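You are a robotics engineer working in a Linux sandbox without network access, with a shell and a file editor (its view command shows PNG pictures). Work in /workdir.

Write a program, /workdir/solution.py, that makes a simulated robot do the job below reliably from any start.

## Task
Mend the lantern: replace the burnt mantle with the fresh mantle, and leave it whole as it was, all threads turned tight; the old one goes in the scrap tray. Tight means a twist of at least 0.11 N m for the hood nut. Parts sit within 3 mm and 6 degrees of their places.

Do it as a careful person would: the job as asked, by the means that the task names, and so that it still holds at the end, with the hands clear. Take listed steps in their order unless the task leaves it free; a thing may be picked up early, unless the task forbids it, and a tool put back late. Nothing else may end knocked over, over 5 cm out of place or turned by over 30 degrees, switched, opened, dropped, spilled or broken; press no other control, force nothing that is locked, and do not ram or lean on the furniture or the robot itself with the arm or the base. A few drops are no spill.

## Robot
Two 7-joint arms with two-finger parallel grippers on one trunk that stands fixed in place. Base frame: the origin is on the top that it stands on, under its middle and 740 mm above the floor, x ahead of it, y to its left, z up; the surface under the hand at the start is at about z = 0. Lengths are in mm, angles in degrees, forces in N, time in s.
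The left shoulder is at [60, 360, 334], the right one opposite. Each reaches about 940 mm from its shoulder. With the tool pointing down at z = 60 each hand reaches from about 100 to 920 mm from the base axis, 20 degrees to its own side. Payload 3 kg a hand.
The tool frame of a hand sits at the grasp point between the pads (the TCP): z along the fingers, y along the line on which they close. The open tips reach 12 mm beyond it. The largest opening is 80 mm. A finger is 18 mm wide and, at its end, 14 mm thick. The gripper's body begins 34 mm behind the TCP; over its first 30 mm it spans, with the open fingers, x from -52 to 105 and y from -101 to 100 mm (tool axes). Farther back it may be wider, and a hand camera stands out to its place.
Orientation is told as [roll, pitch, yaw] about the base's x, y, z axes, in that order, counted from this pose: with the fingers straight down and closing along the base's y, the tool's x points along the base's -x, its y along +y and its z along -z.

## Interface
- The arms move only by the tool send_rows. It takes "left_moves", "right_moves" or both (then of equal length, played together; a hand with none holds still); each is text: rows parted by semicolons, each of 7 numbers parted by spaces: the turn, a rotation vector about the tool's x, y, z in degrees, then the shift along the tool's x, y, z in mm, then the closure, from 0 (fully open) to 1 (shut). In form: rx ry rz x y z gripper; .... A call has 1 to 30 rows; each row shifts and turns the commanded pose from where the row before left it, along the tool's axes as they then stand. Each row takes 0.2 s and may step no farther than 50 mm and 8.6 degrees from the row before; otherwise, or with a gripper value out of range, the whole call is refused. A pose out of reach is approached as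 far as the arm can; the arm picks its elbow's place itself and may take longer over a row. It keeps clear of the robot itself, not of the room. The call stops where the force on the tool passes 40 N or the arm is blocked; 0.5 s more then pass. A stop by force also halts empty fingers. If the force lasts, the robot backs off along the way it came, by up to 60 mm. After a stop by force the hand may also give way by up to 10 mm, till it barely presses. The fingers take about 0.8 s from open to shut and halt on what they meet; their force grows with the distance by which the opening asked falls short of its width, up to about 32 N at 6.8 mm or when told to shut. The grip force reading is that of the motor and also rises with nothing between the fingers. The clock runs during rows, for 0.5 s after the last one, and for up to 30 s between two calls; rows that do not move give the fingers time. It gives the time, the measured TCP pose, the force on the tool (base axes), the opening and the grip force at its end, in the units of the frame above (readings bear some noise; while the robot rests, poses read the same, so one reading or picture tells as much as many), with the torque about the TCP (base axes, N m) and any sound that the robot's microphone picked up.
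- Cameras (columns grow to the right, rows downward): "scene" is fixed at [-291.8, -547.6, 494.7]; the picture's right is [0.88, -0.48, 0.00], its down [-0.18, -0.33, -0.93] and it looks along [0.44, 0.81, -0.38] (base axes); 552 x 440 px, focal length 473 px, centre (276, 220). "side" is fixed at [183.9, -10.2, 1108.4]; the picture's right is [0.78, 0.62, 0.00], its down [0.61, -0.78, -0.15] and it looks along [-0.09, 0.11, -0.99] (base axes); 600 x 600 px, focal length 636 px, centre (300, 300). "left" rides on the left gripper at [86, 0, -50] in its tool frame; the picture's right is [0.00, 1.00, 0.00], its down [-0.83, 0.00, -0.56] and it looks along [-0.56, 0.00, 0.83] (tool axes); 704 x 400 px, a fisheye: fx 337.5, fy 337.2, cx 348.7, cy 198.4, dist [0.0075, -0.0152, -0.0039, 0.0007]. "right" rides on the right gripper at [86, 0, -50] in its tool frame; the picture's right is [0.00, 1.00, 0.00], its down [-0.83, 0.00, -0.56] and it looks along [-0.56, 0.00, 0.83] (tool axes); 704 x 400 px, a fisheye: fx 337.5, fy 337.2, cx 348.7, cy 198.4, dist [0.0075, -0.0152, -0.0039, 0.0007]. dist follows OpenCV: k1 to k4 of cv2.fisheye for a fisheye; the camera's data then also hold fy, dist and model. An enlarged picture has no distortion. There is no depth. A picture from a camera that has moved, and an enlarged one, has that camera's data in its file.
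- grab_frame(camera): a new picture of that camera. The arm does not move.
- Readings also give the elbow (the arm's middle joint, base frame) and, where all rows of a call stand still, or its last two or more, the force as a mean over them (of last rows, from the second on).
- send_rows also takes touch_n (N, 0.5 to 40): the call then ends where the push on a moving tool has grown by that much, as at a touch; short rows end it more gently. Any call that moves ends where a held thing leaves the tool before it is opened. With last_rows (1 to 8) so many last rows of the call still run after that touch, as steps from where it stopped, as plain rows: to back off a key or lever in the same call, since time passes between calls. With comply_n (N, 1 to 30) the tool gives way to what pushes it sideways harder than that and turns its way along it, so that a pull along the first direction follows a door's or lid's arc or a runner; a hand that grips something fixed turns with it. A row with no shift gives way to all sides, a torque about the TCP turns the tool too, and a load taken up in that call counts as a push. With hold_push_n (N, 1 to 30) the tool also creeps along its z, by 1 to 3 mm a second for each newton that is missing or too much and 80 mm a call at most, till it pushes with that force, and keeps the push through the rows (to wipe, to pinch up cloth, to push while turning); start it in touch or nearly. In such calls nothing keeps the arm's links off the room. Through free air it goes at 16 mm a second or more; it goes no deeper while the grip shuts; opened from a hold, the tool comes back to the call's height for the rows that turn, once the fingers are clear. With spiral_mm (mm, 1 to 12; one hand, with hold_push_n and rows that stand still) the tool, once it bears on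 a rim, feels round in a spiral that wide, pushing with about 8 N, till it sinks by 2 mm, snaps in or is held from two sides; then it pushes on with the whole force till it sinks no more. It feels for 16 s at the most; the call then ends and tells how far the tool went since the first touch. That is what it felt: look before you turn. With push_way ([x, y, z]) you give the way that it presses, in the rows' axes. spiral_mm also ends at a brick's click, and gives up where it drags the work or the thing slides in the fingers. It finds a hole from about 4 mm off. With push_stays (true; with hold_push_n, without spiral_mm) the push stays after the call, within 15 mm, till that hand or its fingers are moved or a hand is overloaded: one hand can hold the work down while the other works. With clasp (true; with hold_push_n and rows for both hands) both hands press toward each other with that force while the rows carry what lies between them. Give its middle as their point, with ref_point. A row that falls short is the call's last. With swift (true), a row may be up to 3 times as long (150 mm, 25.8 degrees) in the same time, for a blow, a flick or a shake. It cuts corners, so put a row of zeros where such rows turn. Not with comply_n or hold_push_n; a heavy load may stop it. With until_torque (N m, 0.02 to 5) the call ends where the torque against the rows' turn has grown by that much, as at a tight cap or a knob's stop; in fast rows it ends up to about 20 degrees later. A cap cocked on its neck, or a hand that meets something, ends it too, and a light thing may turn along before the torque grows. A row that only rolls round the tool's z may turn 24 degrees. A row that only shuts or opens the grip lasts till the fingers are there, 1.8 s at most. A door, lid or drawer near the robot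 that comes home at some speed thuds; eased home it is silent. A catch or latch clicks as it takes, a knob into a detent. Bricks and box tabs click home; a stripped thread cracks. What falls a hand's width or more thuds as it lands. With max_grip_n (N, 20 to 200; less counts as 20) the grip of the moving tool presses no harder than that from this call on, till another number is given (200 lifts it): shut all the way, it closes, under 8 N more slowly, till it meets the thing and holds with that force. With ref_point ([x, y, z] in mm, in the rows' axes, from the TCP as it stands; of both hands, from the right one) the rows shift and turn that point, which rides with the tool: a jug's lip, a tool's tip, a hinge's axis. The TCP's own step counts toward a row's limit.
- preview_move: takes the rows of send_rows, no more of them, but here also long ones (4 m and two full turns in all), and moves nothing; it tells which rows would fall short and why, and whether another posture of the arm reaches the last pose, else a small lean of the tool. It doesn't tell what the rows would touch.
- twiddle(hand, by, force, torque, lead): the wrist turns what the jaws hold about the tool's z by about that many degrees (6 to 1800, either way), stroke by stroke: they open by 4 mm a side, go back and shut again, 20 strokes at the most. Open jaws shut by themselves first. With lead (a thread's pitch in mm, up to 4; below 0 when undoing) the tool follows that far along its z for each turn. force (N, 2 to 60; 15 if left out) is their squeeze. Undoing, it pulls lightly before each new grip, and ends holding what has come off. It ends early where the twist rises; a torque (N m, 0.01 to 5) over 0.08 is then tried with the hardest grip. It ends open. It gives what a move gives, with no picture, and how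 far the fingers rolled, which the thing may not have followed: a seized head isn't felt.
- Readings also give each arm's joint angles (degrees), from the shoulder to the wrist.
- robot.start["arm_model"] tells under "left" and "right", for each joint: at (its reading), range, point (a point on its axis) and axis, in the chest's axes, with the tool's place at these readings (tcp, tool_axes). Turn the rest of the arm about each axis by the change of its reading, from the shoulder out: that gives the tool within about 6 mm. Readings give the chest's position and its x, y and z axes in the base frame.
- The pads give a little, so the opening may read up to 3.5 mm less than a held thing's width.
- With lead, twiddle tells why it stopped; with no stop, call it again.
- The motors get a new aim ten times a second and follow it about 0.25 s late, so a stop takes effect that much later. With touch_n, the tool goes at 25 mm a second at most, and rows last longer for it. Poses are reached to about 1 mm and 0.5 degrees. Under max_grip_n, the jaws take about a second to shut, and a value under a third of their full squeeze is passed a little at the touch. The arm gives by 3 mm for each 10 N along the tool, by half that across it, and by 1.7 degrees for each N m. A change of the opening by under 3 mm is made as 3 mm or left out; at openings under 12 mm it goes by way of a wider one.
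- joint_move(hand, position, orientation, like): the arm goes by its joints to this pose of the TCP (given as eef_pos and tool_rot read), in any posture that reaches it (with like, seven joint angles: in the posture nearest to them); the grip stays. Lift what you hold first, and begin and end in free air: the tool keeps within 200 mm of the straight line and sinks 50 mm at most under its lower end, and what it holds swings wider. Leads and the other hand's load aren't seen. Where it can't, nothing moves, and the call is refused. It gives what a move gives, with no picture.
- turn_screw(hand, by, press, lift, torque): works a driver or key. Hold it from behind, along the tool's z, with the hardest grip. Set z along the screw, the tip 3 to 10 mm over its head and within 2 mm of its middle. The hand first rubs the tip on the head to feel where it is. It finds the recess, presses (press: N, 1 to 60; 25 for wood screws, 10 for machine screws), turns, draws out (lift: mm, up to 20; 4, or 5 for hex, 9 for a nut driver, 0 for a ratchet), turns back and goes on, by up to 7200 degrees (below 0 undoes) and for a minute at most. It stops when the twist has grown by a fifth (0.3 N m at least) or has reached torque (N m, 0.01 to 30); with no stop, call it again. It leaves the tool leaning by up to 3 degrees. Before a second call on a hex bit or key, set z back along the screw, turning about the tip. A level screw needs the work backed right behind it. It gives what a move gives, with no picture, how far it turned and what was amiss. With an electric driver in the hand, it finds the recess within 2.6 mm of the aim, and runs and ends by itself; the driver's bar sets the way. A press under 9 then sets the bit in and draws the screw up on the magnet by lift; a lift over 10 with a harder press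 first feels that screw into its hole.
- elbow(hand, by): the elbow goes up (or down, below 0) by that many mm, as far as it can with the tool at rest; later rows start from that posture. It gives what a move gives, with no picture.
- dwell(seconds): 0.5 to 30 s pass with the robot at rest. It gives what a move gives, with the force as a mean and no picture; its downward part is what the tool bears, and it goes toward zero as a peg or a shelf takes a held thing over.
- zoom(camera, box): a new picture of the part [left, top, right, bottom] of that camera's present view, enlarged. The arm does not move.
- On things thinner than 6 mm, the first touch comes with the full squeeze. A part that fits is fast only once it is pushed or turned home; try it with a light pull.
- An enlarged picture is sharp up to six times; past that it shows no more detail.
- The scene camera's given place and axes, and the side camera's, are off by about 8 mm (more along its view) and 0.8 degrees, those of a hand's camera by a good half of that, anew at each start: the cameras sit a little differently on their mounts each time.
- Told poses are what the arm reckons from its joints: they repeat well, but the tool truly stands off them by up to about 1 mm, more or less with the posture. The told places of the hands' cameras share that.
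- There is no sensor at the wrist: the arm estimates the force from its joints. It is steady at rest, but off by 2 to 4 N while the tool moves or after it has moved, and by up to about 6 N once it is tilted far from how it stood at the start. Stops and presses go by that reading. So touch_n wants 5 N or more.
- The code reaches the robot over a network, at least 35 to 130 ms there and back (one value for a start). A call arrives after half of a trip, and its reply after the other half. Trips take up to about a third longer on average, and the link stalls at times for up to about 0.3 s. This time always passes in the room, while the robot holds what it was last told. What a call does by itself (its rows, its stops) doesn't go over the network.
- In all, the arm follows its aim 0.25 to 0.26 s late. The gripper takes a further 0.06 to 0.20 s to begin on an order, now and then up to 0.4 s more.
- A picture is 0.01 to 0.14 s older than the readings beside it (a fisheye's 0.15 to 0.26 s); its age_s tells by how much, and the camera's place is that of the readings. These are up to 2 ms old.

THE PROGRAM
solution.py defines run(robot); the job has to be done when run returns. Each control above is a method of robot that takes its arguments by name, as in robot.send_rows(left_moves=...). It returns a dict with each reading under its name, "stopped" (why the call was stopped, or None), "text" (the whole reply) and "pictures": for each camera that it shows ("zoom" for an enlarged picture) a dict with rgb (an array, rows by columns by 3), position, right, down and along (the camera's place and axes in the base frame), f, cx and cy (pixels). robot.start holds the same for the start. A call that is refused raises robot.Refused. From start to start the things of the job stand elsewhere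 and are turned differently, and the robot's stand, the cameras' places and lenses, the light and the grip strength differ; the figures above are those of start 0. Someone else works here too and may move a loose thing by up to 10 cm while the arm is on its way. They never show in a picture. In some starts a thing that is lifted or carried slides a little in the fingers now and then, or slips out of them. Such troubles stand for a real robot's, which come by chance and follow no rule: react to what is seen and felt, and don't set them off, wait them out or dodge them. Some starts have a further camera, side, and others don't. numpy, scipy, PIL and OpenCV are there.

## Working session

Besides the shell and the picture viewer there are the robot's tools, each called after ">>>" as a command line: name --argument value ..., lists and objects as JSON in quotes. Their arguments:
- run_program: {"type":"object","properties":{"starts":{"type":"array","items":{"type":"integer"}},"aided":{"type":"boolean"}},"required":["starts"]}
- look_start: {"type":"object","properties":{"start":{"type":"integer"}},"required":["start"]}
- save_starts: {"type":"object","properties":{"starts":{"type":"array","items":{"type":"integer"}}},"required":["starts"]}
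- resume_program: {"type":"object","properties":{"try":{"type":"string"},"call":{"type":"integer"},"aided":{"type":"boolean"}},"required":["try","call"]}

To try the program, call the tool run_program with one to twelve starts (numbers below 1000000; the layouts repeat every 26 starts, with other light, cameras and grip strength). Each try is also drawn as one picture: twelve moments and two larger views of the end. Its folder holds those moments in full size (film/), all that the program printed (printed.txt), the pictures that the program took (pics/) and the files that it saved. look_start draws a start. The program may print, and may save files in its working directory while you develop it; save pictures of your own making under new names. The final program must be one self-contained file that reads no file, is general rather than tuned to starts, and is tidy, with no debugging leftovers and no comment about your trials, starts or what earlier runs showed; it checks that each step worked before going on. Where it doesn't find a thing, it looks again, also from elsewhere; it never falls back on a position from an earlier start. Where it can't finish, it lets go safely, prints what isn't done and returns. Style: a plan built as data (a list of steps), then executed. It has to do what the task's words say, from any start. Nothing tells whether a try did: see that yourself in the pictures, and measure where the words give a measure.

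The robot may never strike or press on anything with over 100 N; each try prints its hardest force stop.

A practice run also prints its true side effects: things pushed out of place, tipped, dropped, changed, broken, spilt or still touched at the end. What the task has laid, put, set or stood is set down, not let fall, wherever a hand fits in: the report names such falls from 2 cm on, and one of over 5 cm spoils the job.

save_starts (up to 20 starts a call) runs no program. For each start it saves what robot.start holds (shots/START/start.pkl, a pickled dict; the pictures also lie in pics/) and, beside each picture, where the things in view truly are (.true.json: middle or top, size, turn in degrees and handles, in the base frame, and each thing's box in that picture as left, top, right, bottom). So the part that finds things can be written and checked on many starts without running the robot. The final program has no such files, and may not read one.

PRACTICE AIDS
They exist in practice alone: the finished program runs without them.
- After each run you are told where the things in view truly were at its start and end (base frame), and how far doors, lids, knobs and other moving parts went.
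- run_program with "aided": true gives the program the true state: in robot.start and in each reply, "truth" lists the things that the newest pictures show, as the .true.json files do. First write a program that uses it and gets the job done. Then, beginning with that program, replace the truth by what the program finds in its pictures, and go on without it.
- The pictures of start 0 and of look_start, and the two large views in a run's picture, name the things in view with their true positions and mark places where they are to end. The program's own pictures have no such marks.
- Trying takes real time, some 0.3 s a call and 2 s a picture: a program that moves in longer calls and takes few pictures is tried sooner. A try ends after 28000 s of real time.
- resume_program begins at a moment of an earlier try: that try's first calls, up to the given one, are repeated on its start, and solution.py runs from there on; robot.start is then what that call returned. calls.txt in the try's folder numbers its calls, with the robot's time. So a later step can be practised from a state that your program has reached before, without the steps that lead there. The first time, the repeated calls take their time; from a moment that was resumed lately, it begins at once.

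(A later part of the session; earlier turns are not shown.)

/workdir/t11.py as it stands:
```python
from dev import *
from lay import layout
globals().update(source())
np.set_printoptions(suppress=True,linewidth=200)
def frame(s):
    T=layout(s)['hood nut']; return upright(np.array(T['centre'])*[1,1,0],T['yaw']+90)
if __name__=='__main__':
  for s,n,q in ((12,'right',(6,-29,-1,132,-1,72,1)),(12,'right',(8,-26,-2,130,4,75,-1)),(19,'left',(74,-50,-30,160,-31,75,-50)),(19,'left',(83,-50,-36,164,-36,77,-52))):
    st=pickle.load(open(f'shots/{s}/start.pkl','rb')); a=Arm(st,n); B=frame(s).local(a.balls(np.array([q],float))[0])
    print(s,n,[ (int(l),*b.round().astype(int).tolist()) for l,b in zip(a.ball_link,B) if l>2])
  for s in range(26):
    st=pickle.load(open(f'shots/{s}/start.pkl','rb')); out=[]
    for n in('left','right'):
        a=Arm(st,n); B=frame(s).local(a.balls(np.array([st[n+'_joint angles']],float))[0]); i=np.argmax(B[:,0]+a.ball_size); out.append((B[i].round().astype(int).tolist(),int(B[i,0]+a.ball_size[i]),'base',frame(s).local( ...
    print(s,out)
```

```bash
cd /workdir && cat src/g_hand.py src/h_find.py
```

```text
# ---------------------------------------------------------------------------- driving a hand

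class Hand:
    """One arm with its gripper and camera. `readings` is shared by both hands."""

    def __init__(self, robot, readings, name):
        self.robot, self.readings, self.name = robot, readings, name
        self.arm = Arm(robot.start, name)
        self.lens = robot.start["pictures"][name]
        self.told_camera = self.tool.undone() @ told_pose(self.lens)
        self.camera_error, self.calibrated = AS_IT_IS, False
        self.closure, self.holding = 0.0, False

    def read(self, what):
        return np.array(self.readings[f"{self.name}_{what}"], float)

    @property
    def tool(self):
        return Pose(self.read("eef_pos"), Rotation.from_euler("xyz", self.read("tool_rot"), degrees=True).as_matrix()
                    @ FINGERS_DOWN)

    @property
    def posture(self):
        return self.read("joint angles")

    def call(self, control, **arguments):
        try:
            reply = getattr(self.robot, control)(**arguments)
        except self.robot.Refused as refusal:
            raise Setback(f"{control} was refused: {refusal}") from None
        self.readings.update(reply)
        return reply

    def rows(self, targets, stride, swing):
        rows, at = [], self.tool
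        for target in targets:
            for step in steps_between(at, target, stride, swing):
                change, at = at.undone() @ step, step
                rows.append([*turn_vector(change.frame), *change.place, self.closure])
        return rows

    def moves(self, rows):
        return {f"{self.name}_moves": ";".join(" ".join(f"{value:.3f}" for value in row) for row in rows)}

    def send(self, rows, **options):
        """Runs the rows; tells whether they ended at a touch that was asked for."""
        for first in range(0, len(rows), 30):
            reply = self.call("send_rows", **self.moves(rows[first:first + 30]), **options)
            why = reply["stopped"] or ("out of reach" if "out of reach" in reply["text"] else "")
            self.holding &= "left the tool" not in why and bool(self.read("grip_width") > 5)
            if "as was asked" in why or ("spiral_mm" in options and self.holding):
                return True
            if why:
                raise Setback(f"the {self.name} arm stopped: {why}")
        return False

    def move(self, *targets, stride=30, **options):
        """Goes in straight lines through the tool poses, halting at each."""
        return any(self.send(self.rows([target], stride, 7), **options) for target in targets)

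    def roll(self, angle, **options):
        count = int(np.ceil(abs(angle) / 24))
        self.send([[0, 0, angle / count, 0, 0, 0, self.closure]] * count, **options)

    def sink(self, height, feel_round):
        """Lowers the tool till its load bears; tells whether that was at this height."""
        stalls = 0
        while stalls < 2 + feel_round:
            before = self.tool
            if stalls < 2:
                self.move(before.shifted((height - 4 - before.place[2]) * UP), stride=2.5, touch_n=6)
            else:
                self.send([[0] * 6 + [1]] * 2, hold_push_n=5, spiral_mm=3, push_way=(-UP @ before.frame).tolist())
            if self.tool.place[2] < height + 2.5:
                return True
            stalls = stalls + 1 if before.place[2] - self.tool.place[2] < 2 else 1
        return False

    def can_move(self, *targets):
        reply = self.call("preview_move", **self.moves(self.rows(targets, 400, 90)))
        return "every row is in reach" in reply["text"]

    def open(self, width):
        self.closure, self.holding = 1 - min(width, 80) / 80, False
        self.send([[0] * 6 + [self.closure]])

    def shut(self, force=20):
        self.closure, self.holding = 1, True
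        self.send([[0] * 6 + [1]], max_grip_n=force)

    def swing(self, posture):
        """Goes to a posture by the joints, in pieces short enough to keep to the straight way."""
        count = int(np.abs(posture - self.posture)[:6].max() / 55) + 1
        for piece in np.linspace(self.posture, posture, count + 1)[1:]:
            tool = self.arm.tool(piece[None])[0]
            angles = Rotation.from_matrix(tool.frame @ FINGERS_DOWN).as_euler("xyz", degrees=True)
            reply = self.call("joint_move", hand=self.name, position=tool.place.tolist(), orientation=angles.tolist(),
                              like=piece.tolist())
            asked, reached = self.arm.balls(np.array([piece, self.posture]))[:, self.arm.ball_link > 2]
            if reply["stopped"] or norm(reached - asked).max() > 40:
                raise Setback(f"the {self.name} arm did not get to its posture: {reply['stopped']}")

    def view(self, picture):
        return View(picture, told_pose(picture) @ self.camera_error)

    def look(self):
        return self.view(self.call("grab_frame", camera=self.name)["pictures"][self.name])

    def zoom(self, points, margin):
        """An enlarged picture that takes in the points and so many mm around them."""
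        whole = View(self.lens, self.tool @ self.told_camera @ self.camera_error)
        pixels = whole.project(points)
        middle = np.clip((pixels.min(0) + pixels.max(0)) / 2, 20, whole.size - 20)
        half = max(np.ptp(pixels, axis=0).max() / 2 + margin * whole.pixels_per_mm(points.mean(0)), 30)
        box = np.clip([middle - half, middle + half], 0, whole.size).astype(int).ravel()
        return self.view(self.call("zoom", camera=self.name, box=box.tolist())["pictures"]["zoom"])


class Crew:
    """The two hands: one works while the other rests out of the way."""

    def __init__(self, robot):
        readings = dict(robot.start)
        self.hands = [Hand(robot, readings, name) for name in ("left", "right")]
        self.world = World([hand.arm for hand in self.hands])

    def other(self, hand):
        return self.hands[hand is self.hands[0]]

    def planner(self, hand, part=None):
        return Planner(self.world, hand.arm, self.other(hand).arm, self.other(hand).arm.rest, part)

    def offers(self, routes_by, part=None, hands=None):
        """The best routes that `routes_by(planner)` gives for the hands, as (hand, route)."""
        hands = hands or [hand for hand in self.hands if hand.calibrated or part is None]
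        offers = [(hand, route) for hand in hands for route in routes_by(self.planner(hand, part))[:6]]

        def cost(offer):
            hand, route = offer
            change = np.abs(route.posture - hand.posture).max()
            return route.cost + change / 400 + 0.5 * (np.abs(hand.posture - hand.arm.rest).max() < 30)

        return sorted(offers, key=cost)

    def travel(self, hand, posture):
        other = self.other(hand)
        planner = Planner(self.world, hand.arm, other.arm, other.posture)
        stops = planner.way(hand.posture, posture)
        for stop in stops:
            hand.swing(stop)
        return bool(stops)

    def retire(self, hand):
        if np.abs(hand.posture - hand.arm.rest).max() > 6 and not self.travel(hand, hand.arm.rest):
            raise Setback(f"the {hand.name} arm finds no way to its rest")

    def choose_rests(self):
        """Lets each arm rest facing away from the middle, if the hedge leaves room for that."""
        for hand in self.hands * 2:
            rests = hand.arm.tall + np.outer([180, 165, 150, 0, -15], OUTWARD)
            rooms = self.planner(hand).rooms(rests, np.full(len(rests), 80))
            hand.arm.rest = rests[np.argmax(rooms[:, [0, 4]].min(1))]

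    def withdraw(self):
        for hand in sorted(self.hands, key=lambda hand: hand.tool.place[2]):
            self.retire(hand)

    def approach(self, offers, start, moves=lambda route: []):
        """Brings the empty hand of the first offer that works to `start(route)`, ready for `moves(route)`."""
        for hand, route in offers:
            self.retire(self.other(hand))
            posture = route.posture[None]
            for tool in steps_between(hand.arm.tool(posture), in_a_row([start(route)]), 20, 10):
                posture, _ = hand.arm.follow(posture, tool)
            if self.travel(hand, posture[0]) and (not moves(route) or hand.can_move(*moves(route))):
                return hand, route
        raise NoWay("neither arm finds a clear way")

    def stand_at(self, tools, hands=None):
        """Brings a hand to one of these tool poses."""
        offers = self.offers(lambda planner: planner.stands(tools), hands=hands)
        return self.approach(offers, lambda route: route.source)[0]


# ---------------------------------------------------------------------------- finding things

LOOKOUTS = [(230, 0, 440), (330, 220, 440), (330, -220, 440)]
MORE_LOOKOUTS = grid((150, 380), (0, 220, -220), [300]).tolist() + [(350, 450, 300), (350, -450, 300)]
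STILL_THERE, FOUND, SURE = 0.55, 0.75, 0.92    # shares of a thing's usual score
STANDING = np.array([2, 2, 0.6, 0, 0, 0])      # how far off things may well be: along and about x, y, z
RESTING = np.array([2, 2, 0.6, 0, 0, 4])
SEATED = np.array([0.7, 0.7, 0.7, 0.7, 0.7, 0])
ASKEW = np.array([1.5, 1.5, 3, 4, 4, 0])
HELD = np.array([2.5, 0.4, 2.5, 0.5, 4, 0])    # in the tool's axes


def looking_at(point, headings, tilts, distances, asides=(0,)):
    """Tool poses that stand back from a point along the fingers, and to one side."""
    headings, tilts, distances, asides = grid(headings, tilts, distances, asides).T
    frames = tool_frame(headings, tilts)
    return Pose(point - distances[:, None] * frames[..., 2] + asides[:, None] * frames[..., 1], frames)


def best_first(fits):
    return sorted(fits, key=lambda fit: -fit[1])


class Finder:
    """Keeps the world's poses up to date by looking."""

    def __init__(self, crew):
        self.crew, self.world = crew, crew.world

    def sight(self, hand, thing, pose, freedom=None, reach=16):
        """The pose of a thing that is near this one, from an enlarged picture, with the score of the fit."""
        shape, reach = self.world.shape_of(thing), 2 if on_lantern(pose) else reach
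        if freedom is None:
            level = abs(pose.axis[2]) > 0.99 and not isinstance(shape, Panel)
            freedom = ASKEW if on_lantern(pose) else STANDING if level else RESTING
        view = hand.zoom(pose.carry(shape.outline(pose.local(hand.tool.place))[0]), reach + 5)
        pose, score = refine(view, shape, slide(view, shape, pose, reach, 2)[0], freedom)
        return pose, score / thing.clarity

    def confirm(self, hand, thing):
        """Looks at a thing where it was last seen, and notes its pose."""
        world = self.world
        thing = LANTERN if thing in world.stack else thing
        pose, score = self.sight(hand, thing, world.poses[thing])
        if score < STILL_THERE:
            world.lost.add(thing)
            world.refuted.append((thing, world.poses[thing].place))
            raise Setback(f"the {thing.name} is not where it was expected")
        world.poses[thing] = upright(pose.place * [1, 1, 0]) if thing is LANTERN else pose

    def confirm_seated(self, hand, part):
        """Looks whether a part that was let go on the lantern has stayed in its place."""
        world = self.world
        if self.sight(hand, part, world.seat(part), SEATED)[1] < 0.4:
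            world.lost.add(part)
            raise Setback(f"the {part.name} is not seen in its place")
        world.stack[part] = part.seat + part.thread
        del world.poses[part]

    def hold_on(self, hand, part, hold):
        """The tool's pose in the axes of the part that it holds, as it is seen now."""
        expected = hand.tool @ hold.undone()
        view = hand.zoom(expected.carry(part.rims), 10)
        for looseness in (1, 3):
            pose, score = refine(view, part.shape, expected, HELD * looseness, hand.tool.frame,
                                 (looseness, 0.8, 0.4, 0.25))
            if score > STILL_THERE * part.clarity:
                return pose.undone() @ hand.tool
        raise Setback(f"the {part.name} is not seen in the fingers")

    def nut_rise(self, hand):
        """How far the nut stands above its seat."""
        stack = self.world.stack
        last = stack.pop(NUT)
        try:
            self.confirm(hand, LANTERN)
        finally:
            stack[NUT] = last
        seat = self.world.poses[LANTERN].shifted(NUT.seat * UP)
        view, rises = hand.zoom(seat.carry(NUT.rims), 15), np.arange(-1.5, 9, 0.1)
        scores = view.agreement(NUT.shape.outline(seat.local(view.camera.place)), seat.shifted(np.outer(rises, UP)), 0.4)
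        if scores.max() < STILL_THERE * NUT.clarity:
            raise Setback("the nut is not seen on the rod")
        stack[NUT] = NUT.seat + rises[np.argmax(scores)]
        return stack[NUT] - NUT.seat

    def likely_places(self, wide, thing):
        """Places on the table that are in sight and show the thing's colour."""
        bare = wide.shows_bare(MAP_CELLS)
        likely = (distances(bare) < 90) & (norm(MAP_CELLS - wide.camera.place * [1, 1, 0]) < 1.1 * wide.camera.place[2])
        if thing is LEAFLET:
            likely[::2], likely[:, ::2] = False, False
        places = self.world.supported(MAP_CELLS[likely]) if thing in SMALL_THINGS else MAP_CELLS[likely & ~bare]
        if thing.colour:
            probes = wide.project(places + min(0.6 * thing.shape.height, 22) * UP)
            places = places[sample(cv2.blur(wide.coloured(thing.colour), (11, 11)), probes) > 0.25]
        return places[self.world.in_sight(places, wide.camera.place, thing)]

    def credit(self, thing, pose, wide=None):
        """How far a sighting is to be believed, going by earlier close looks there and by its colour."""
        credit = 0.8 ** sum(other is thing and norm(place - pose.place) < 15 for other, place in self.world.refuted)
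        if wide and thing in SMALL_THINGS:
            body = pose.carry(0.7 * thing.rims + 0.15 * thing.shape.height * UP)
            credit *= min(1, 0.3 + sample(wide.coloured(thing.colour), wide.project(body)).mean())
        return credit

    def proposals(self, hand, wide, thing):
        """The few poses of a thing that fit best, of all that can be seen from here."""
        shape, places, found = self.world.shape_of(thing), self.likely_places(wide, thing), []
        tiles, blur = places[:, :2] // 170, 5 if thing is LEAFLET else 2.5
        for tile in np.unique(tiles, axis=0):
            here, tries = places[(tiles == tile).all(1)], []
            view = hand.zoom(here, 45) if thing in SMALL_THINGS else wide
            for attitude in thing.attitudes:
                outline = shape.outline(attitude.shifted(here.mean(0)).local(view.camera.place))
                scores = view.agreement([half[::len(half) // 100 + 1] for half in outline], attitude.shifted(here), blur)
                tries.append((attitude.shifted(here[np.argmax(scores)]), scores.max()))
            found += [refine(view, shape, pose, RESTING * blur / 2, blurs=(2, 0.7))
                      for pose, _ in tries[:1] + best_first(tries[1:])[:2]]
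        found = [(pose, score * self.credit(thing, pose, wide)) for pose, score in found]
        return [pose for pose, score in best_first(found)[:3] if score > STILL_THERE * thing.clarity]

    def search(self, hand, wide, thing):
        """Sightings of a thing from where the hand is, beginning where it was last seen."""
        last = self.world.poses.get(thing)
        if last is not None and not on_lantern(last) and wide.shows(wide.project(last.place)):
            yield self.sight(hand, thing, last, reach=10)
        for guess in self.proposals(hand, wide, thing):
            yield self.sight(hand, thing, guess, reach=10)

    def lookouts(self, places):
        """Brings a hand to each of the places that it can get to; gives the hand and its picture."""
        for place in places:
            with suppress(NoWay):
                hand = self.crew.stand_at(looking_at(np.array(place), (165, 180, 195), (22, 30), [0]))
                yield hand, hand.look()

    def survey(self, sights, things, thorough=True):
        """Looks for things through (hand, wide picture) pairs; gives the pictures."""
        views, best = [], dict.fromkeys(things, FOUND)
        for hand, wide in sights:
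            views.append(wide)
            for thing in things:
                for pose, score in self.search(hand, wide, thing) if best[thing] < SURE else ():
                    score *= self.credit(thing, pose, wide)
                    if score > best[thing]:
                        self.world.poses[thing], best[thing] = pose, score
                        self.world.lost.discard(thing)
                    if score > SURE:
                        break
            if not thorough and min(best.values()) > SURE:
                break
        return views

    def overlook(self):
        """Charts the table, the hedge and the big things from high above."""
        def sights():
            for hand, roll in product(self.crew.hands, (65, -65, 0)):
                hand.swing(np.r_[hand.arm.tall[:6], roll])
                yield hand, hand.look()

        self.crew.withdraw()
        views = self.survey(sights(), (LANTERN, LEAFLET, TRAY, BLOCK))
        self.world.place_hedge(views)
        self.world.chart(np.any([view.shows_bare(MAP_CELLS) for view in views], 0))
        self.crew.choose_rests()

    def look_round(self):
        """Looks at the table and the things beside the lantern from closer by."""
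        views = self.survey(self.lookouts(LOOKOUTS), (TRAY, BLOCK, FRESH))
        self.world.chart(np.any([self.world.bare] + [view.shows_bare(MAP_CELLS) for view in views], 0))

    def look_on_lantern(self, part):
        """Looks whether a lost part has come to rest on the lantern, at any height."""
        world = self.world
        hand = self.crew.stand_at(looking_at(world.poses[LANTERN].place + 235 * UP, range(0, 360, 20), [15], [70]))
        self.confirm(hand, LANTERN)
        poses = world.seat(part).shifted(np.outer(np.arange(0, ABOVE_ROD - 14 - part.seat - part.thread), UP))
        view = hand.zoom(poses.carry(part.rims).reshape(-1, 3), 5)
        scores = view.agreement(part.shape.outline(world.seat(part).local(view.camera.place)), poses, 1)
        pose, score = self.sight(hand, part, Pose(poses.place[np.argmax(scores)], poses.frame))
        if score * self.credit(part, pose) > STILL_THERE:
            world.poses[part] = pose
            world.lost.discard(part)

    def look_near(self, place, height):
        """Brings a hand to where its camera looks down on a place; gives the hand and its picture."""
        with suppress(NoWay):
            hand = self.crew.stand_at(looking_at(place * [1, 1, 0] + height * UP, range(0, 360, 20), (20, 34), [0]))
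            yield hand, hand.look()

    def need(self, thing):
        """Makes sure that a thing's pose is known: looks where it last was, then all over the table."""
        world = self.world

        def missing():
            return thing not in world.stack and (thing in world.lost or thing not in world.poses)

        last = world.poses.get(thing)
        if missing() and last is not None:
            if thing in SMALL_THINGS and norm((last.place - world.poses[LANTERN].place)[:2]) < 45:
                self.look_on_lantern(thing)
            if missing():
                self.survey(self.look_near(last.place, 440 if thing is LANTERN else 270), [thing])
        for places in (LOOKOUTS, MORE_LOOKOUTS):
            if missing():
                self.survey(self.lookouts(places), [thing], thorough=False)
        if missing():
            raise Setback(f"the {thing.name} was not found")

    def calibrate(self, hand):
        """Finds how the hand's camera sits, from how the lantern seems to shift between viewpoints."""
        shape, sightings = self.world.shape_of(LANTERN), []
        top = self.world.poses[LANTERN].shifted(205 * UP)
        outward = heading_of(hand.arm.base - top.place)
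        for turned, tilt, distance, aside in ((0, 35, 130, 0), (-60, 35, 75, 35), (-60, 0, 75, 0), (60, 0, 75, 0),
                                              (60, 35, 75, -35), (0, 15, 75, 0)):
            off, farther = grid(range(-120, 121, 15), (0, 50)).T
            tools = looking_at(top.place, outward + turned + off[::2], [tilt], [distance, distance + 50], [aside])
            offers = self.crew.offers(lambda planner: planner.stands(tools, (off / 50) ** 2 + farther / 80), hands=[hand])
            with suppress(NoWay):
                self.crew.approach(offers, lambda route: route.source)
                pose, score = self.sight(hand, LANTERN, self.world.poses[LANTERN], STANDING + [0, 0, 3, 0, 0, 0])
                told = hand.tool @ hand.told_camera
                if score > STILL_THERE:
                    sightings.append((told, (told @ hand.camera_error).undone() @ pose.shifted(205 * UP)))
        if len(sightings) < 3:
            print(f"  the {hand.name} hand gets no good view of the lantern and is not used on it")
            return
        told, seen = (in_a_row(poses) for poses in zip(*sightings))

        def misses(x):
            cameras = told @ Pose(x[:3], turn(x[3:6]))
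            places = (cameras @ seen).place
            rays, miss = unit(places - cameras.place), places - [x[6], x[7], 205]
            miss = miss - 0.6 * rays * (miss * rays).sum(1, keepdims=True)
            return np.r_[miss.ravel() / 0.5, x[:3] / 4, x[3:6] / 0.35]

        fit = optimize.least_squares(misses, np.r_[np.zeros(6), top.place[:2]], loss="soft_l1")
        if np.abs(fit.fun).max() > 6:
            raise Setback("the sightings of the lantern do not agree")
        hand.camera_error, hand.calibrated = Pose(fit.x[:3], turn(fit.x[3:6])), True
        self.world.poses[LANTERN] = upright([*fit.x[6:], 0])
```

```bash
cd /workdir && cat src/i_job.py; cat z_dev.py; cat sub.py; cat sb2.sh lg.sh
```

```text
# ---------------------------------------------------------------------------- the job

DODGES = [(0, 0), (0, 25), (25, 0), (-50, 0), (25, -50), (0, 75), (50, 0), (-100, 0), (50, -100)]    # sideways and up
PUSH = 11                     # N down on the nut while it is turned; this keeps the lantern from turning along
TIGHT = 0.14                  # N m over the free-running twist


class Job:
    """The steps of the plan. Each goes by what is known of the world, so that it can be tried again."""

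    def __init__(self, robot):
        self.crew = Crew(robot)
        self.world, self.finder = self.crew.world, Finder(self.crew)
        self.lantern_shift = np.zeros(3)

    # ------------------------------------------------------------------------ where parts may go

    def spots(self, part, pose):
        """Poses on the table for a part that keeps the attitude of `pose`, with their costs."""
        world, lying = self.world, abs(pose.axis[2]) < 0.5
        attitude = part.lying if lying else AS_IT_IS if pose.axis[2] > 0 else part.reversed
        goals = spread(world.free_spots(part), turned_round(attitude, 30))
        costs = (norm(goals.place - world.poses[LANTERN].place) + norm(goals.place - MIDDLE)) / 500
        for thing in {TRAY, FRESH}.intersection(world.poses) - {part}:
            costs += 2 * np.exp(-(norm(goals.place - world.poses[thing].place) / 130) ** 2)
        return goals, costs

    def seats(self, part):
        """Poses on the lantern; a part that came from it goes back the same way round, if it can."""
        goals = spread(self.world.seat(part).place[None], turned_round(AS_IT_IS, 10))
        return goals, (angle_between(AS_IT_IS, goals) > 1) * float(part in PARTS)

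    def tray_places(self, _part):
        tray = self.world.poses[TRAY]
        goals = spread(tray.carry(grid((-22, 0, 22), (-12, 0, 12), (TRAY_FLOOR, TRAY_FLOOR + 8))), turned_round(AS_IT_IS, 10))
        return goals, norm(goals.place - tray.place) / 100 + 0.7 * (goals.place[:, 2] > TRAY_FLOOR + 4)

    def offers(self, part, goals, costs):
        source = self.world.pose_of(part)
        either_end = part.two_ended and abs(source.axis[2]) < 0.5
        sources = in_a_row([source, source @ part.reversed][:1 + either_end])
        tilts = part.tilts if on_lantern(source) or on_lantern(goals).any() else ANY_TILT
        return self.crew.offers(lambda planner: planner.carries(planner.grasps(sources, tilts), goals, costs), part)

    # ------------------------------------------------------------------------ carrying

    def take(self, part, offers, moves):
        """Looks at a part from close by and grasps it. Gives nothing if it was too far off for the route."""
        believed = self.world.pose_of(part)
        hand, route = self.crew.approach(offers, lambda r: r.back_from(r.source), lambda r: [r.source @ r.hold, *moves(r)])
        hand.open(route.opening)
        self.finder.confirm(hand, part)
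        seen = self.world.pose_of(part)
        if norm(seen.place - believed.place) > 5 or angle_between(seen, believed) > 6:
            return None, None
        route.source = seen @ believed.undone() @ route.source
        hand.move(route.back_from(route.source))
        if hand.move(route.source @ route.hold, stride=5, touch_n=8):
            raise Setback(f"the fingers met something on their way to the {part.name}")
        return hand, route

    def carry(self, part, offers):
        """Takes a part along one of the routes; tells whether it got as far as grasping it."""
        hand, route = self.take(part, offers, lambda r: [r.over(r.source), r.before(r.goal), r.over(r.goal), r.goal @ r.hold])
        if hand is None:
            return False
        hand.shut()
        self.world.stack.pop(part, None)
        self.world.poses.pop(part, None)
        try:
            if abs(hand.read("grip_width") - part.width) > 6:
                hand.open(route.opening)
                self.world.refuted.append((part, route.source.place))
                raise Setback(f"the fingers did not close on the {part.name}")
            self.deliver(hand, part, route)
        except Setback:
            if hand.holding:
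                self.set_aside(hand, part, route)
            raise
        finally:
            if part not in self.world.stack and part not in self.world.poses:
                self.world.poses[part] = upright(self.world.supported(hand.tool.place))
                self.world.lost.add(part)
        return True

    def deliver(self, hand, part, route):
        world, onto_lantern = self.world, on_lantern(route.goal)
        hand.move(route.over(route.source), stride=12)
        hand.move(route.before(route.goal), stride=25)
        target = LANTERN if onto_lantern else TRAY if world.inside(TRAY, route.goal.place) else None
        if target:
            believed = world.poses[target]
            self.finder.confirm(hand, target)
            route.goal = world.poses[target] @ believed.undone() @ route.goal
        hand.move(route.over(route.goal), stride=20)
        self.lower(hand, part, route)
        hand.open(route.opening)
        world.poses[part] = route.goal if target is not TRAY else replace(route.goal, place=world.supported(route.goal.place))
        hand.move(route.back_from(route.goal), stride=12)
        if onto_lantern:
            self.finder.confirm_seated(hand, part)
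        else:
            self.finder.confirm(hand, part)

    def lower(self, hand, part, route):
        """Lowers the held part till it rests at the goal."""
        for _ in range(3):
            route.hold = self.finder.hold_on(hand, part, route.hold)
            down = route.goal @ route.hold
            height = hand.tool.place[2] - down.place[2]
            hand.move(down.shifted(height * UP))
            if height > 45 and not on_lantern(route.goal):
                hand.move(down.shifted(45 * UP))
            if hand.sink(down.place[2], feel_round=on_lantern(route.goal)):
                return
            hand.move(hand.tool.shifted(8 * UP))
        raise Setback(f"the {part.name} does not go down to its place")

    def set_aside(self, hand, part, route):
        """Puts a part that is still held on a free spot."""
        self.world.bare &= norm(MAP_CELLS - route.goal.place) > 60
        source = hand.tool @ route.hold.undone()
        held = Route(hand.posture[None], in_a_row([source]), in_a_row([route.hold]), np.array([route.opening]),
                     in_a_row([source]), np.zeros(1), np.zeros(1))
        for attitude in (source, AS_IT_IS, part.lying):
            for other in self.crew.planner(hand, part).carries(held, *self.spots(part, attitude))[:1]:
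                return self.deliver(hand, part, other)

    def bring(self, part, goals):
        """Carries a part to one of the `goals(part)`, by way of a roomier spot if need be."""
        for _ in range(5):
            try:
                if self.carry(part, self.offers(part, *goals(part))):
                    return
            except NoWay:
                self.bring_out(part)
        raise Setback(f"no way was found for the {part.name}")

    def bring_out(self, part):
        """Moves a part to a roomier spot, or else the lantern away from it."""
        with suppress(NoWay):
            self.carry(part, self.offers(part, *self.spots(part, self.world.pose_of(part))))
            return
        place, home = self.world.pose_of(part).place * [1, 1, 0], self.world.poses[LANTERN].place
        shifts = np.concatenate([length * compass(np.arange(0, 360, 15)) for length in (45, 80, 120)])
        shifts = shifts[unit(shifts) @ unit(home - place) > 0.45]
        self.shift_lantern(shifts[np.argsort(-norm(home + shifts - place))], part)

    def shift_lantern(self, shifts, clear_of=None):
        """Moves the lantern just above the table, by the first of the shifts that has room."""
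        world, home = self.world, self.world.poses[LANTERN]
        for shift in shifts:
            track = home.place * [1, 1, 0] + np.outer(np.linspace(0, 1, 9), shift)
            room = np.minimum(world.footprint_gaps(track, [LANTERN, clear_of, *world.stack]), world.uncharted.gaps(track))
            if room.min() < min(102, room[0] - 1):
                continue

            def routes_by(planner):
                routes = planner.grasps(in_a_row([home]), LANTERN.tilts)
                routes = replace(routes, goal=routes.source.shifted(shift))
                return planner.sift(routes, [routes.goal @ routes.hold, routes.back_from(routes.goal)]).cheapest_first()

            offers = self.crew.offers(routes_by, LANTERN)
            if offers:
                break
        else:
            raise Setback("there is no room to move the lantern")
        hand, route = self.take(LANTERN, offers, lambda r: [r.goal @ r.hold])
        if hand:
            grasp = route.source @ route.hold
            hand.shut(200)
            try:
                hand.move(grasp.shifted(4 * UP), grasp.shifted(shift + 4 * UP), grasp.shifted(shift - 0.5 * UP), stride=6)
            finally:
                moved = (hand.tool.place - grasp.place) * [1, 1, 0]
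                self.lantern_shift += moved
                world.poses[LANTERN] = world.poses[LANTERN].shifted(moved)
                hand.open(route.opening)
            hand.move(route.back_from(world.poses[LANTERN]), stride=12)
            self.finder.confirm(hand, LANTERN)

    # ------------------------------------------------------------------------ turning the nut

    def face_nut(self):
        """Brings an open hand over the nut, with room for the strokes."""
        nut = in_a_row([self.world.pose_of(NUT)])
        offers = self.crew.offers(lambda planner: planner.twists(planner.grasps(nut, NUT.tilts)), NUT)
        hand, route = self.crew.approach(offers, lambda r: r.back_from(r.source), lambda r: [
            rolled(r.source @ r.hold, share * STROKE) for share in (0, -0.5, 0, 0.5)])
        hand.open(route.opening)
        return hand, route

    def strokes(self, hand, route, turns, twist):
        """Grips the nut again and again for `twist()` to turn it by a stroke, till that says it is done."""
        way, stack = np.sign(turns), self.world.stack
        hand.move(route.back_from(self.world.pose_of(NUT)))
        hand.roll(-way * STROKE / 2)
        for _ in range(int(np.ceil(abs(turns) * 360 / STROKE))):
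            grasp = rolled(self.world.pose_of(NUT) @ route.hold, -way * STROKE / 2)
            hand.move(grasp, stride=12)
            hand.shut(200)
            if abs(hand.read("grip_width") - NUT.width) > 5:
                raise Setback("the fingers did not close on the nut")
            done = twist()
            stack[NUT] = np.clip(stack[NUT] - way * STROKE / 360, NUT.seat, NUT.seat + NUT.thread)
            hand.open(route.opening)
            if done:
                break
            hand.roll(-way * STROKE)
        hand.move(hand.tool.shifted(LOOK_BACK * UP), stride=15)
        hand.move(route.back_from(self.world.pose_of(NUT)))
        return done

    # ------------------------------------------------------------------------ the steps

    def draw_in(self, hand):
        """Draws a hand in towards its shoulder, feeling its way round any twigs of the hedge."""
        for aside, up in DODGES:
            outward = (hand.tool.place - hand.arm.base) * [1, 1, 0]
            way = unit(outward)
            if aside or up:
                hand.move(hand.tool.shifted(6 * way), stride=2)
                hand.move(hand.tool.shifted(aside * np.cross(UP, way) + up * UP), stride=2, touch_n=7)
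            if norm(outward) < 410 or not hand.move(hand.tool.shifted(400 * way - outward), stride=2.5, touch_n=7):
                return
        raise Setback(f"the {hand.name} hand is caught on something")

    def raise_arms(self):
        """Draws the hands in and then up, never farther out than they stand."""
        for hand in self.crew.hands:
            self.draw_in(hand)
        for hand in self.crew.hands:
            hand.move(hand.arm.tool(hand.arm.tall[None])[0].shifted(-60 * UP))
            hand.swing(hand.arm.tall)

    def overlook(self):
        self.finder.overlook()
        self.finder.need(LANTERN)

    def calibrate(self, name):
        self.finder.need(LANTERN)
        self.finder.calibrate(next(hand for hand in self.crew.hands if hand.name == name))

    def look_round(self):
        self.finder.look_round()

    def clear_way(self, part):
        """Makes sure, while the table is still empty, that a part can be got onto the bare lantern."""
        self.finder.need(part)
        for _ in range(4):
            stack, self.world.stack = self.world.stack, {}
            offers = self.offers(part, *self.seats(part))
            self.world.stack = stack
            if offers:
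                return
            self.bring_out(part)
        raise Setback(f"no way was found for the {part.name}")

    def unscrew(self):
        hand, route = self.face_nut()
        rise = self.finder.nut_rise(hand)
        for _ in range(4):
            turns = NUT.thread - rise + 0.3 if rise < NUT.thread - 1 else 1.3
            self.strokes(hand, route, -turns, lambda: hand.roll(-STROKE, hold_push_n=PUSH))
            before, rise = rise, self.finder.nut_rise(hand)
            if min(before, rise) > NUT.thread - 1:
                return
        raise Setback("the nut does not come off its thread")

    def take_off(self, part):
        self.finder.need(part)
        if on_lantern(self.world.pose_of(part)):
            self.bring(part, lambda _: self.spots(part, AS_IT_IS))

    def scrap(self, part):
        self.finder.need(part)
        self.finder.need(TRAY)
        if not self.in_tray(part):
            self.bring(part, self.tray_places)
        if not self.in_tray(part):
            raise Setback(f"the {part.name} is not in the tray")

    def in_tray(self, part):
        pose = self.world.pose_of(part)
        return not on_lantern(pose) and self.world.inside(TRAY, pose.place + pose.axis * part.shape.height / 2)

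    def put_on(self, part):
        self.finder.need(part)
        if part not in self.world.stack:
            self.bring(part, self.seats)

    def tighten(self):
        hand, route = self.face_nut()
        rise, twists = self.finder.nut_rise(hand), []

        def feel():
            for _ in range(STROKE // 8):
                hand.roll(8, hold_push_n=PUSH)
                twists.append(-hand.read("moment") @ hand.tool.axis)
                if len(twists) >= 25:
                    free = np.median(twists[:-10])
                    if min(np.mean(twists[-10:-5]), np.mean(twists[-5:])) > free + TIGHT:
                        return True
            return False

        for _ in range(4):
            if rise > 2.4:
                self.strokes(hand, route, rise - 2, lambda: hand.roll(STROKE, hold_push_n=PUSH))
                rise = self.finder.nut_rise(hand)
        if rise > 2.4:
            raise Setback("the nut does not take to its thread")
        tight = self.strokes(hand, route, max(rise, 0) + 1.5, feel)
        if self.finder.nut_rise(hand) > 1.2 or not tight:
            raise Setback("the nut is not tight")

    def put_lantern_back(self):
        for _ in range(3):
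            if norm(self.lantern_shift) > 8:
                self.shift_lantern([-share * self.lantern_shift for share in (1, 0.8, 0.6)])

    def let_go(self):
        """Opens the hands, setting down first what they still hold, and draws them back from the work."""
        for hand in self.crew.hands:
            if hand.holding:
                hand.move(hand.tool.shifted((15 - hand.tool.place[2]) * UP), stride=3, touch_n=6)
            if hand.closure == 1:
                hand.open(hand.read("grip_width") + 12)
            if hand.tool.place[2] < 250:
                hand.move(hand.tool @ upright(-45 * UP), stride=10)

    def find_lost(self):
        for thing in (LANTERN, TRAY, *SMALL_THINGS):
            if thing in self.world.lost:
                self.finder.need(thing)

    def withdraw(self):
        self.crew.withdraw()


PLAN = [
    ("raise the arms", Job.raise_arms),
    ("look over the table", Job.overlook),
    ("calibrate the left camera", Job.calibrate, "left"),
    ("calibrate the right camera", Job.calibrate, "right"),
    ("find the other things", Job.look_round),
    ("clear the way for the fresh mantle", Job.clear_way, FRESH),
    ("unscrew the nut", Job.unscrew),
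    ("take off the nut", Job.take_off, NUT),
    ("take off the hood", Job.take_off, HOOD),
    ("take off the guard", Job.take_off, GUARD),
    ("take off the globe", Job.take_off, GLOBE),
    ("put the burnt mantle in the scrap tray", Job.scrap, BURNT),
    ("put on the fresh mantle", Job.put_on, FRESH),
    ("put on the globe", Job.put_on, GLOBE),
    ("put on the guard", Job.put_on, GUARD),
    ("put on the hood", Job.put_on, HOOD),
    ("put on the nut", Job.put_on, NUT),
    ("tighten the nut", Job.tighten),
    ("put the lantern back where it stood", Job.put_lantern_back),
    ("withdraw the hands", Job.withdraw),
]
TRIES = 6


def attempt(action, *arguments):
    try:
        action(*arguments)
    except Setback as setback:
        print(f"  setback: {setback}")
        return False
    return True


def run(robot):
    job = Job(robot)
    for number, (what, step, *arguments) in enumerate(PLAN):
        print(what)
        for _ in range(TRIES):
            if attempt(step, job, *arguments):
                break
            attempt(job.let_go)
            attempt(job.find_lost)
        else:
            attempt(job.withdraw)
            print("not done:", "; ".join(entry[0] for entry in PLAN[number:]))
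            return
    print("the lantern is mended")


# ---- dev only
import pickle as _pickle, time as _time, traceback as _tb
_log = open("log.txt", "w"); _S = {"n": 0, "truth": {}, "t": 0.0, "fits": []}
def _w(*a):
    _log.write(" ".join(str(x) for x in a) + "\n"); _log.flush()
def _f(v, d=1):
    return "(" + ",".join(f"{x:.{d}f}" for x in np.ravel(v)) + ")"
def print(*a):
    _w("##", f"[{_S['n']} t{_S['t']:.0f} r{(_time.time()-_T0)/60:.0f}]", *a)
    if "setback" in str(a[0]):
        _S["sb"] = _S.get("sb", 0) + 1
        if _S["sb"] >= DEV_SETBACKS: raise _Quit
class _Quit(Exception): pass
_T0 = _time.time()
_call = Hand.call
def _logged(self, control, **k):
    _S["n"] += 1
    try:
        r = _call(self, control, **k)
    except Setback as e:
        _w(_S["n"], self.name, control, "REFUSED", e); raise
    _S["t"] = r.get("time", _S["t"])
    if "truth" in r:
        tr = r["truth"]
        _S["truth"] = {t["name"]: t for t in (tr if isinstance(tr, list) else tr.get("things", []))}
    if control == "preview_move" and "every row" not in r["text"]:
        _S.setdefault("short", []).append(dict(hand=self.name, q=self.posture, other=_S["job"].crew.other(self).posture, rows=k[self.name + "_moves"], text=r["text"]))
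    if control in ("zoom", "grab_frame"):
        _w(_S["n"], self.name, control, k.get("box", ""))
    elif control == "preview_move":
        _w(_S["n"], self.name, control, r["text"][:200].replace("\n", " "))
    else:
        rows = k.get(self.name + "_moves", "")
        _w(_S["n"], self.name, control[:5], f"t{_S['t']:.0f}", "r%d" % (rows.count(";") + 1), {a: b for a, b in k.items() if a in ("touch_n", "hold_push_n", "max_grip_n")} or "",
           _f(self.tool.place), "h%.0f t%.0f" % (facing(self.tool.frame) % 360, np.degrees(np.arccos(np.clip(-self.tool.axis[2], -1, 1)))), "F", _f(self.read("force")), "M", _f(self.read("moment"), 2),
           "w%.1f" % self.read("grip_width"), "q", _f(self.posture, 0) if control == "joint_move" else "", r["stopped"] or "", *[l for l in r["text"].split("\n") if "sound" in l.lower() or "heard" in l.lower()])
    return r
Hand.call = _logged
_NAMES = {"hood": "lantern hood", "guard": "globe guard", "globe": "lantern globe"}
_refine = refine
def refine(view, shape, pose, freedom, *a, **k):
    out, score = _refine(view, shape, pose, freedom, *a, **k)
    thing = next((t for t in (NUT, HOOD, GUARD, GLOBE, FRESH, TRAY, BLOCK, LEAFLET) if t.shape is shape), LANTERN)
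    names = ["fresh mantle", "burnt mantle"] if thing is FRESH else [_NAMES.get(thing.name, thing.name)]
    mid = out.place + out.axis * shape.height / 2
    tr = [_S["truth"][n] for n in names if n in _S["truth"]]
    tr = min(tr, key=lambda t: norm(np.array(t["centre"]) - mid)) if tr else None
    if len(k.get("blurs", "xxx")) > 2: _w("   fit", _S["n"], thing.name, "foot", _f(out.place), "ax", _f(out.axis, 2), "yaw%.0f" % heading_of(out.frame[:, 0]), "moved", _f(out.place - pose.place), "score %.2f" % score,
       ("ERR " + _f(mid - tr["centre"]) + " tilt%s" % tr.get("tilt")) if tr else "")
    _S["fits"].append(dict(n=_S["n"], thing=thing.name, pose=(out.place, out.frame), start=(pose.place, pose.frame), score=score, camera=(view.camera.place, view.camera.frame),
                           stack={p.name: h for p, h in _S["job"].world.stack.items()}, truth=_S["truth"], freedom=freedom, args=a))
    return out, score
_cal = Finder.calibrate
def _calibrate(self, hand):
    _cal(self, hand); _w("## camera error", hand.name, _f(hand.camera_error.place), _f(turn_vector(hand.camera_error.frame), 2), "lantern", _f(self.world.poses[LANTERN].place))
Finder.calibrate = _calibrate
_ph = World.place_hedge
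def _place_hedge(self, views):
    _ph(self, views); _w("## hedge", [("%.0f" % h.gaps(self.poses[LANTERN].place + 300 * UP), "%.0f" % heading_of(h.pose.frame[:, 0])) for h in self.hedge] if LANTERN in self.poses else "no lantern")
World.place_hedge = _place_hedge
_init = Job.__init__
def _jobinit(self, robot):
    _init(self, robot); _S["job"] = self
Job.__init__ = _jobinit
_approach = Crew.approach
def _appr(self, offers, *a):
    hand, route = _approach(self, offers, *a)
    tool = route.source @ route.hold
    _w("   route", hand.name, "of", len(offers), "cost %.2f" % route.cost, "src", _f(route.source.place, 0), "goal", _f(route.goal.place, 0), "open %.0f" % route.opening, "h%.0f t%.0f" % (facing(tool.frame) % 360, np.degrees(np.arccos(np.clip(-tool.axis[2], -1, 1)))), "lift", route.lift)
    return hand, route
Crew.approach = _appr
_run = run
def run(robot):
    import builtins
    if DEV_STEPS: del PLAN[DEV_STEPS:]
    try:
        _run(robot)
    except _Quit: pass
    except Exception:
        _w("## CRASH", _tb.format_exc()); builtins.print(_tb.format_exc()[-500:])
    finally:
        w = _S["job"].world
        _w("## world", {t.name: _f(p.place) for t, p in w.poses.items()}, {t.name: h for t, h in w.stack.items()}, "cpu %.0f" % _time.process_time())
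        _pickle.dump(dict(fits=_S["fits"], short=_S.get("short", []), stack={t.name: h for t, h in w.stack.items()}, bare=w.bare, aside=w.uncharted.aside, poses={t.name: (p.place, p.frame) for t, p in w.poses.items()}), open("fits.pkl", "wb"))
        _log.close()
        lines = [l for l in open("log.txt") if l.startswith("##")]
        builtins.print("setbacks", sum("setback" in l for l in lines), lines[-2][:150])
def sub(f,a,b,n=1):
    f='/workdir/src/'+f if '/' not in f else f
    s=open(f).read(); assert s.count(a)==n,(f,a,s.count(a)); open(f,'w').write(s.replace(a,b))
def between(f,a,b,new):
    f='/workdir/src/'+f if '/' not in f else f
    s=open(f).read(); i=s.index(a); j=s.index(b,i) if b else len(s); open(f,'w').write(s[:i]+new+s[j:])
for d in $(ls -d runs/$1_start* | sort -V); do echo "== ${d##*_}"; grep -E '^##' $d/log.txt | awk '/setback|CRASH|not done|is mended/{ if (p!="") print "    in:" p; p=""; print substr($0,4,'${2:-150}'); next} /^## \[/{sub(/^## \[[^]]*\]/,""); p=$0}'; done
# lg.sh run start from to [width]
awk -v a=$3 -v b=$4 '{ if ($1 ~ /^[0-9]+$/) n=$1; if (n>=a && n<=b) print }' runs/$1_start$2/log.txt | grep -v ' zoom ' | sed 's/send_ /s /; s/  */ /g' | cut -c1-${5:-200}
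```

```bash
cd /workdir && cat t28.py | head -40; cat off.py; cat t20.py; cat why.py
```

```text
import re,sys,glob,numpy as np
def rows(d):
    step=''
    for l in open(d+'/log.txt'):
        if l.startswith('## ['): step=l.split('] ')[1].strip() if 'setback' not in l else step
        m=re.match(r'(\d+) (\w+) send_ t\d+ r(\d+) (\{.*\})? *\(([^)]*)\) h(\d+) t\d+ F \(([^)]*)\) M \(([^)]*)\) w([\d.]+)',l)
        if m: yield dict(n=int(m[1]),r=int(m[3]),o=m[4] or '',p=eval(m[5]),h=int(m[6]),F=eval(m[7]),M=eval(m[8]),w=float(m[9]),step=step)
if __name__=='__main__':
  for s in (1,5,14,15,20,6,3):
    R=list(rows(f'runs/031_start{s}')); 
    for st in('unscrew','tighten'):
        D=[(a['M'][2]-b['M'][2]) for a,b in zip(R,R[1:]) if st in a['step'] and 'hold_push' in a['o'] and not b['o']]
        print(s,st,' '.join('%d'%round(100*x) for x in D))
    T=[a for a in R if 'tighten' in a['step'] and 'hold_push' in a['o'] and a['n']<640+(s!=3)*999]
    ang=np.cumsum([120 if a['r']==5 else 8 for a in T]); k=22 if s!=3 else 62
    print('   end angle',ang[-1],'w',' '.join('%d'%round(10*(a['w']-T[0]['w'])) for a in T[-k:]))
    if s==3: print('   M',' '.join('%d'%round(100*a['M'][2]) for a in T[-k:]))
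from t11 import *
import time
class R:
    class Refused(Exception): pass
def offline(d):
    s=int(d.split('start')[1]); r=R(); r.start=pickle.load(open(f'shots/{s%26}/start.pkl','rb')); job=Job(r); w=job.world
    D=pickle.load(open(d+'/fits.pkl','rb')); N={t.name:t for t in (LANTERN,TRAY,BLOCK,LEAFLET,*SMALL_THINGS)}
    w.poses={N[k]:Pose(*v) for k,v in D['poses'].items()}; F=frame(s%26)
    w.stack={N[k]:v for k,v in D['stack'].items()} if 'stack' in D else {p:p.seat for p in PARTS if p not in w.poses}
    w.hedge=[Solid(F@upright((1362,0,0)),0,3000,(1000,3000))]; w.chart(D['bare'])
    job.crew.choose_rests()
    for h in job.crew.hands: h.calibrated=True; h.readings[h.name+'_joint angles']=h.arm.rest
    return job,D
from why import *
import sys
VERB[0]=0
def tw(s):
    """world from truth"""
    T=layout(s); r=R(); r.start=pickle.load(open(f'shots/{s}/start.pkl','rb')); job=Job(r); w=job.world; F=frame(s)
    w.poses[LANTERN]=upright(F.place); t=T['scrap tray inside']; w.poses[TRAY]=upright(np.array(t.get('top') or t['centre'])*[1,1,0],t['yaw'])
    b=T.get('mantle block'); w.poses[BLOCK]=upright(np.array(b['centre'])*[1,1,0],b['yaw']) if b else F@upright((-10,200,0))
    m=T['fresh mantle']; c=np.array(m['centre'],float)
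    w.poses[FRESH]=upright(c-19*UP) if m.get('tilt',0)<45 else upright(c*[1,1,0],m['yaw']+90)@FRESH.lying
    f=T.get('leaflet'); lf=upright(np.array(f['centre'])*[1,1,0],f['yaw']+90) if f else F@upright((300,300,0))
    w.poses[LEAFLET]=lf@upright((-101,0,0)); w.hedge=[Solid(F@upright((1362,0,0)),0,3000,(1000,3000))]
    loc=F.local(MAP_CELLS); bare=(loc[...,0]<520)&(loc[...,0]>-290)&(np.abs(loc[...,1])<630)&(w.footprint_gaps(MAP_CELLS)>10)
    w.chart(bare); w.uncharted.aside[:]=999; job.crew.choose_rests()
    for h in job.crew.hands: h.calibrated=True; h.readings[h.name+'_joint angles']=h.arm.rest
    return job
def best(of): return ' '.join('%s%.1f'%(n[0],min(r.cost for h,r in of if h.name==n)) for n in('left','right') if any(h.name==n for h,r in of)) or '--'
if __name__=='__main__':
  for s in map(int,sys.argv[1:]):
    job=tw(s); w=job.world; t=time.time(); nut=in_a_row([w.pose_of(NUT)])
    o=[best(job.crew.offers(lambda p:p.twists(p.grasps(nut,NUT.tilts)),NUT))]
    w.stack={BURNT:140}; o.append(best(job.offers(BURNT,*job.tray_places(BURNT)))); w.stack={}
    o.append(best(job.offers(FRESH,*job.seats(FRESH))))
    if o[-1]=='--': o.append(best(job.offers(FRESH,*job.spots(FRESH,w.poses[FRESH]))))
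    print(s,[int(h.arm.tall[0]-h.arm.rest[0]+.5) for h in job.crew.hands],'twist|scrap|fresh|relay',' | '.join(o),'%.0fs'%(time.time()-t),flush=True)
from off import *
_p=Route.passing
def passing(self,rooms):
    out=_p(self,rooms)
    if VERB[0]: print('     %d->%d'%(len(self.cost),len(out.cost)),'ok by column',(rooms>ROOM_AT_WORK[:rooms.shape[1]]).sum(0).tolist(),end=';')
    return out
VERB=[1]; Route.passing=passing
def near(P,q):
    a=P.arm; B=a.balls(q[None])[0]; H=a.tool(q[None])[0].carry(HAND_POINTS); out=[]
    for i,s in enumerate(P.solids):
        g=s.gaps(B)-a.ball_size; j=g.argmin() if 0 else np.flatnonzero(a.ball_link>1)[g[a.ball_link>1].argmin()]; at=getattr(s,'pose',AS_IT_IS).place.round().astype(int).tolist()
        out+=[(round(g[j]),'ball%d/l%d'%(j,a.ball_link[j]),i,at),(round(s.gaps(H).min()),'hand',i,at)]
    own=(3,5,6,7,8) if a.name=='left' else (4,9,10,11,12)
    return sorted(o for o in out if not(o[2] in own and o[1].endswith('l2')))[:3]
```

```bash
cd /workdir && python3 t28.py 2>&1 | cut -c1-330
```

```text
1 unscrew -1 -11 9 -8 -5 -14 -6 -12 -16 6 -2 7 1 -5 -7 4 -14 -2 16 10 -15 -15 7 -11
1 tighten 8 -17 19 -4 -2 2 -2 2 -4 0 0 -4 2 -1 -14 -1 -1 4 17 19
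   end angle 2304 w -5 -5 -5 -5 -3 -4 -4 -3 -3 -3 -3 -3 -5 -5 -4 -4 -3 -3 -3 -3 -1 0
5 unscrew 1 7 0 4 4 6 3 6 -2 -1 -6 -7 -8 1 2 0 -3 -1 -2 1 -3 11 8
5 tighten 7 1 0 0 3 2 -2 1 -1 -2 -1 -3 4 -1 -2 -6 5 15 48
   end angle 2216 w -3 -3 -3 -3 -3 -3 -3 -3 -3 -3 -3 0 -3 -3 -3 -3 -3 0 3 3 0 0
14 unscrew -11 -1 -1 8 1 4 -2 -5 3 3 2 -2 1 0 1 6 2 -4 12 -9 6 0 2 5 -3 -10 3 -3 -3 3 2 0 1 -14
14 tighten -1 -1 -2 -2 4 2 -2 9 -1 -5 -3 -1 1 1 2 -4 -1 3 28
   end angle 2248 w -6 -6 -6 -6 -6 -6 -6 -6 -6 -6 -6 -6 -6 -6 -6 -6 -6 -6 -6 -6 -6 0
15 unscrew 2 4 1 6 -5 -2 2 -1 -8 -8 -9 7 1 10 7 -13 -4 4 10 -11 -1 1 -2 -8
15 tighten -3 0 9 -3 -5 8 -2 -1 0 -3 10 8 4 17 10 4 -3 -2 26
   end angle 2256 w 0 0 0 0 0 0 0 0 0 0 0 0 0 0 0 0 0 0 0 0 0 0
20 unscrew -2 -4 2 3 2 1 0 -2 -1 -2 -2 0 3 -4 3 0 1 -6 -1 0 0 1 -3 6 -3 0 3 10 -1
20 tighten 0 0 1 -5 -1 1 2 -2 -1 -1 -4 -2 -1 0 0 -3 3 5 29
   end angle 2272 w 0 0 0 0 0 0 0 0 0 0 0 2 2 2 2 2 2 3 5 2 2 2
6 unscrew 0 0 4 2 -4 1 -1 2 2 0 0 -3 3 -1 0 0 -3 1 -6 -2 1 -5 -8 -6 -7 13 -15 -13 -1 -3 -1 1 5 1 -6 -15 -2
6 tighten 6 4 -5 -8 9 -5 -6 -1 2 -1 0 6 -3 -4 1 1 0 3 38
   end angle 2256 w 0 0 0 0 0 0 0 0 0 0 0 0 0 0 3 0 0 0 3 3 3 3
3 unscrew 4 9 25 12 5 -3 3 23 11 -30 -25 3 -7 -2 -7 -10 -41 -2 7 7 -13 6 15
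3 tighten -4 -5 -8 8 -1 8 -9 -6 -1 11 10 6 -8 2 8 2 1 14 10 1 28 13 4
   end angle 2520 w 0 0 0 0 0 0 0 0 0 0 0 0 0 0 0 0 0 0 0 0 0 0 0 0 0 0 4 4 1 0 0 0 1 4 6 3 1 1 2 6 6 1 2 0 4 6 3 1 4 6 4 2 4 8 6 2 4 7 7 2 3 6
   M -3 -4 -8 4 12 -5 -3 -5 -11 -9 9 -7 18 7 4 4 24 -5 -15 26 32 11 17 12 15 -1 2 -1 7 2 37 20 1 1 -5 12 3 30 21 27 23 24 15 13 14 1 -7 0 0 22 13 3 21 27 8 17 23 25 13 1 34 25
```

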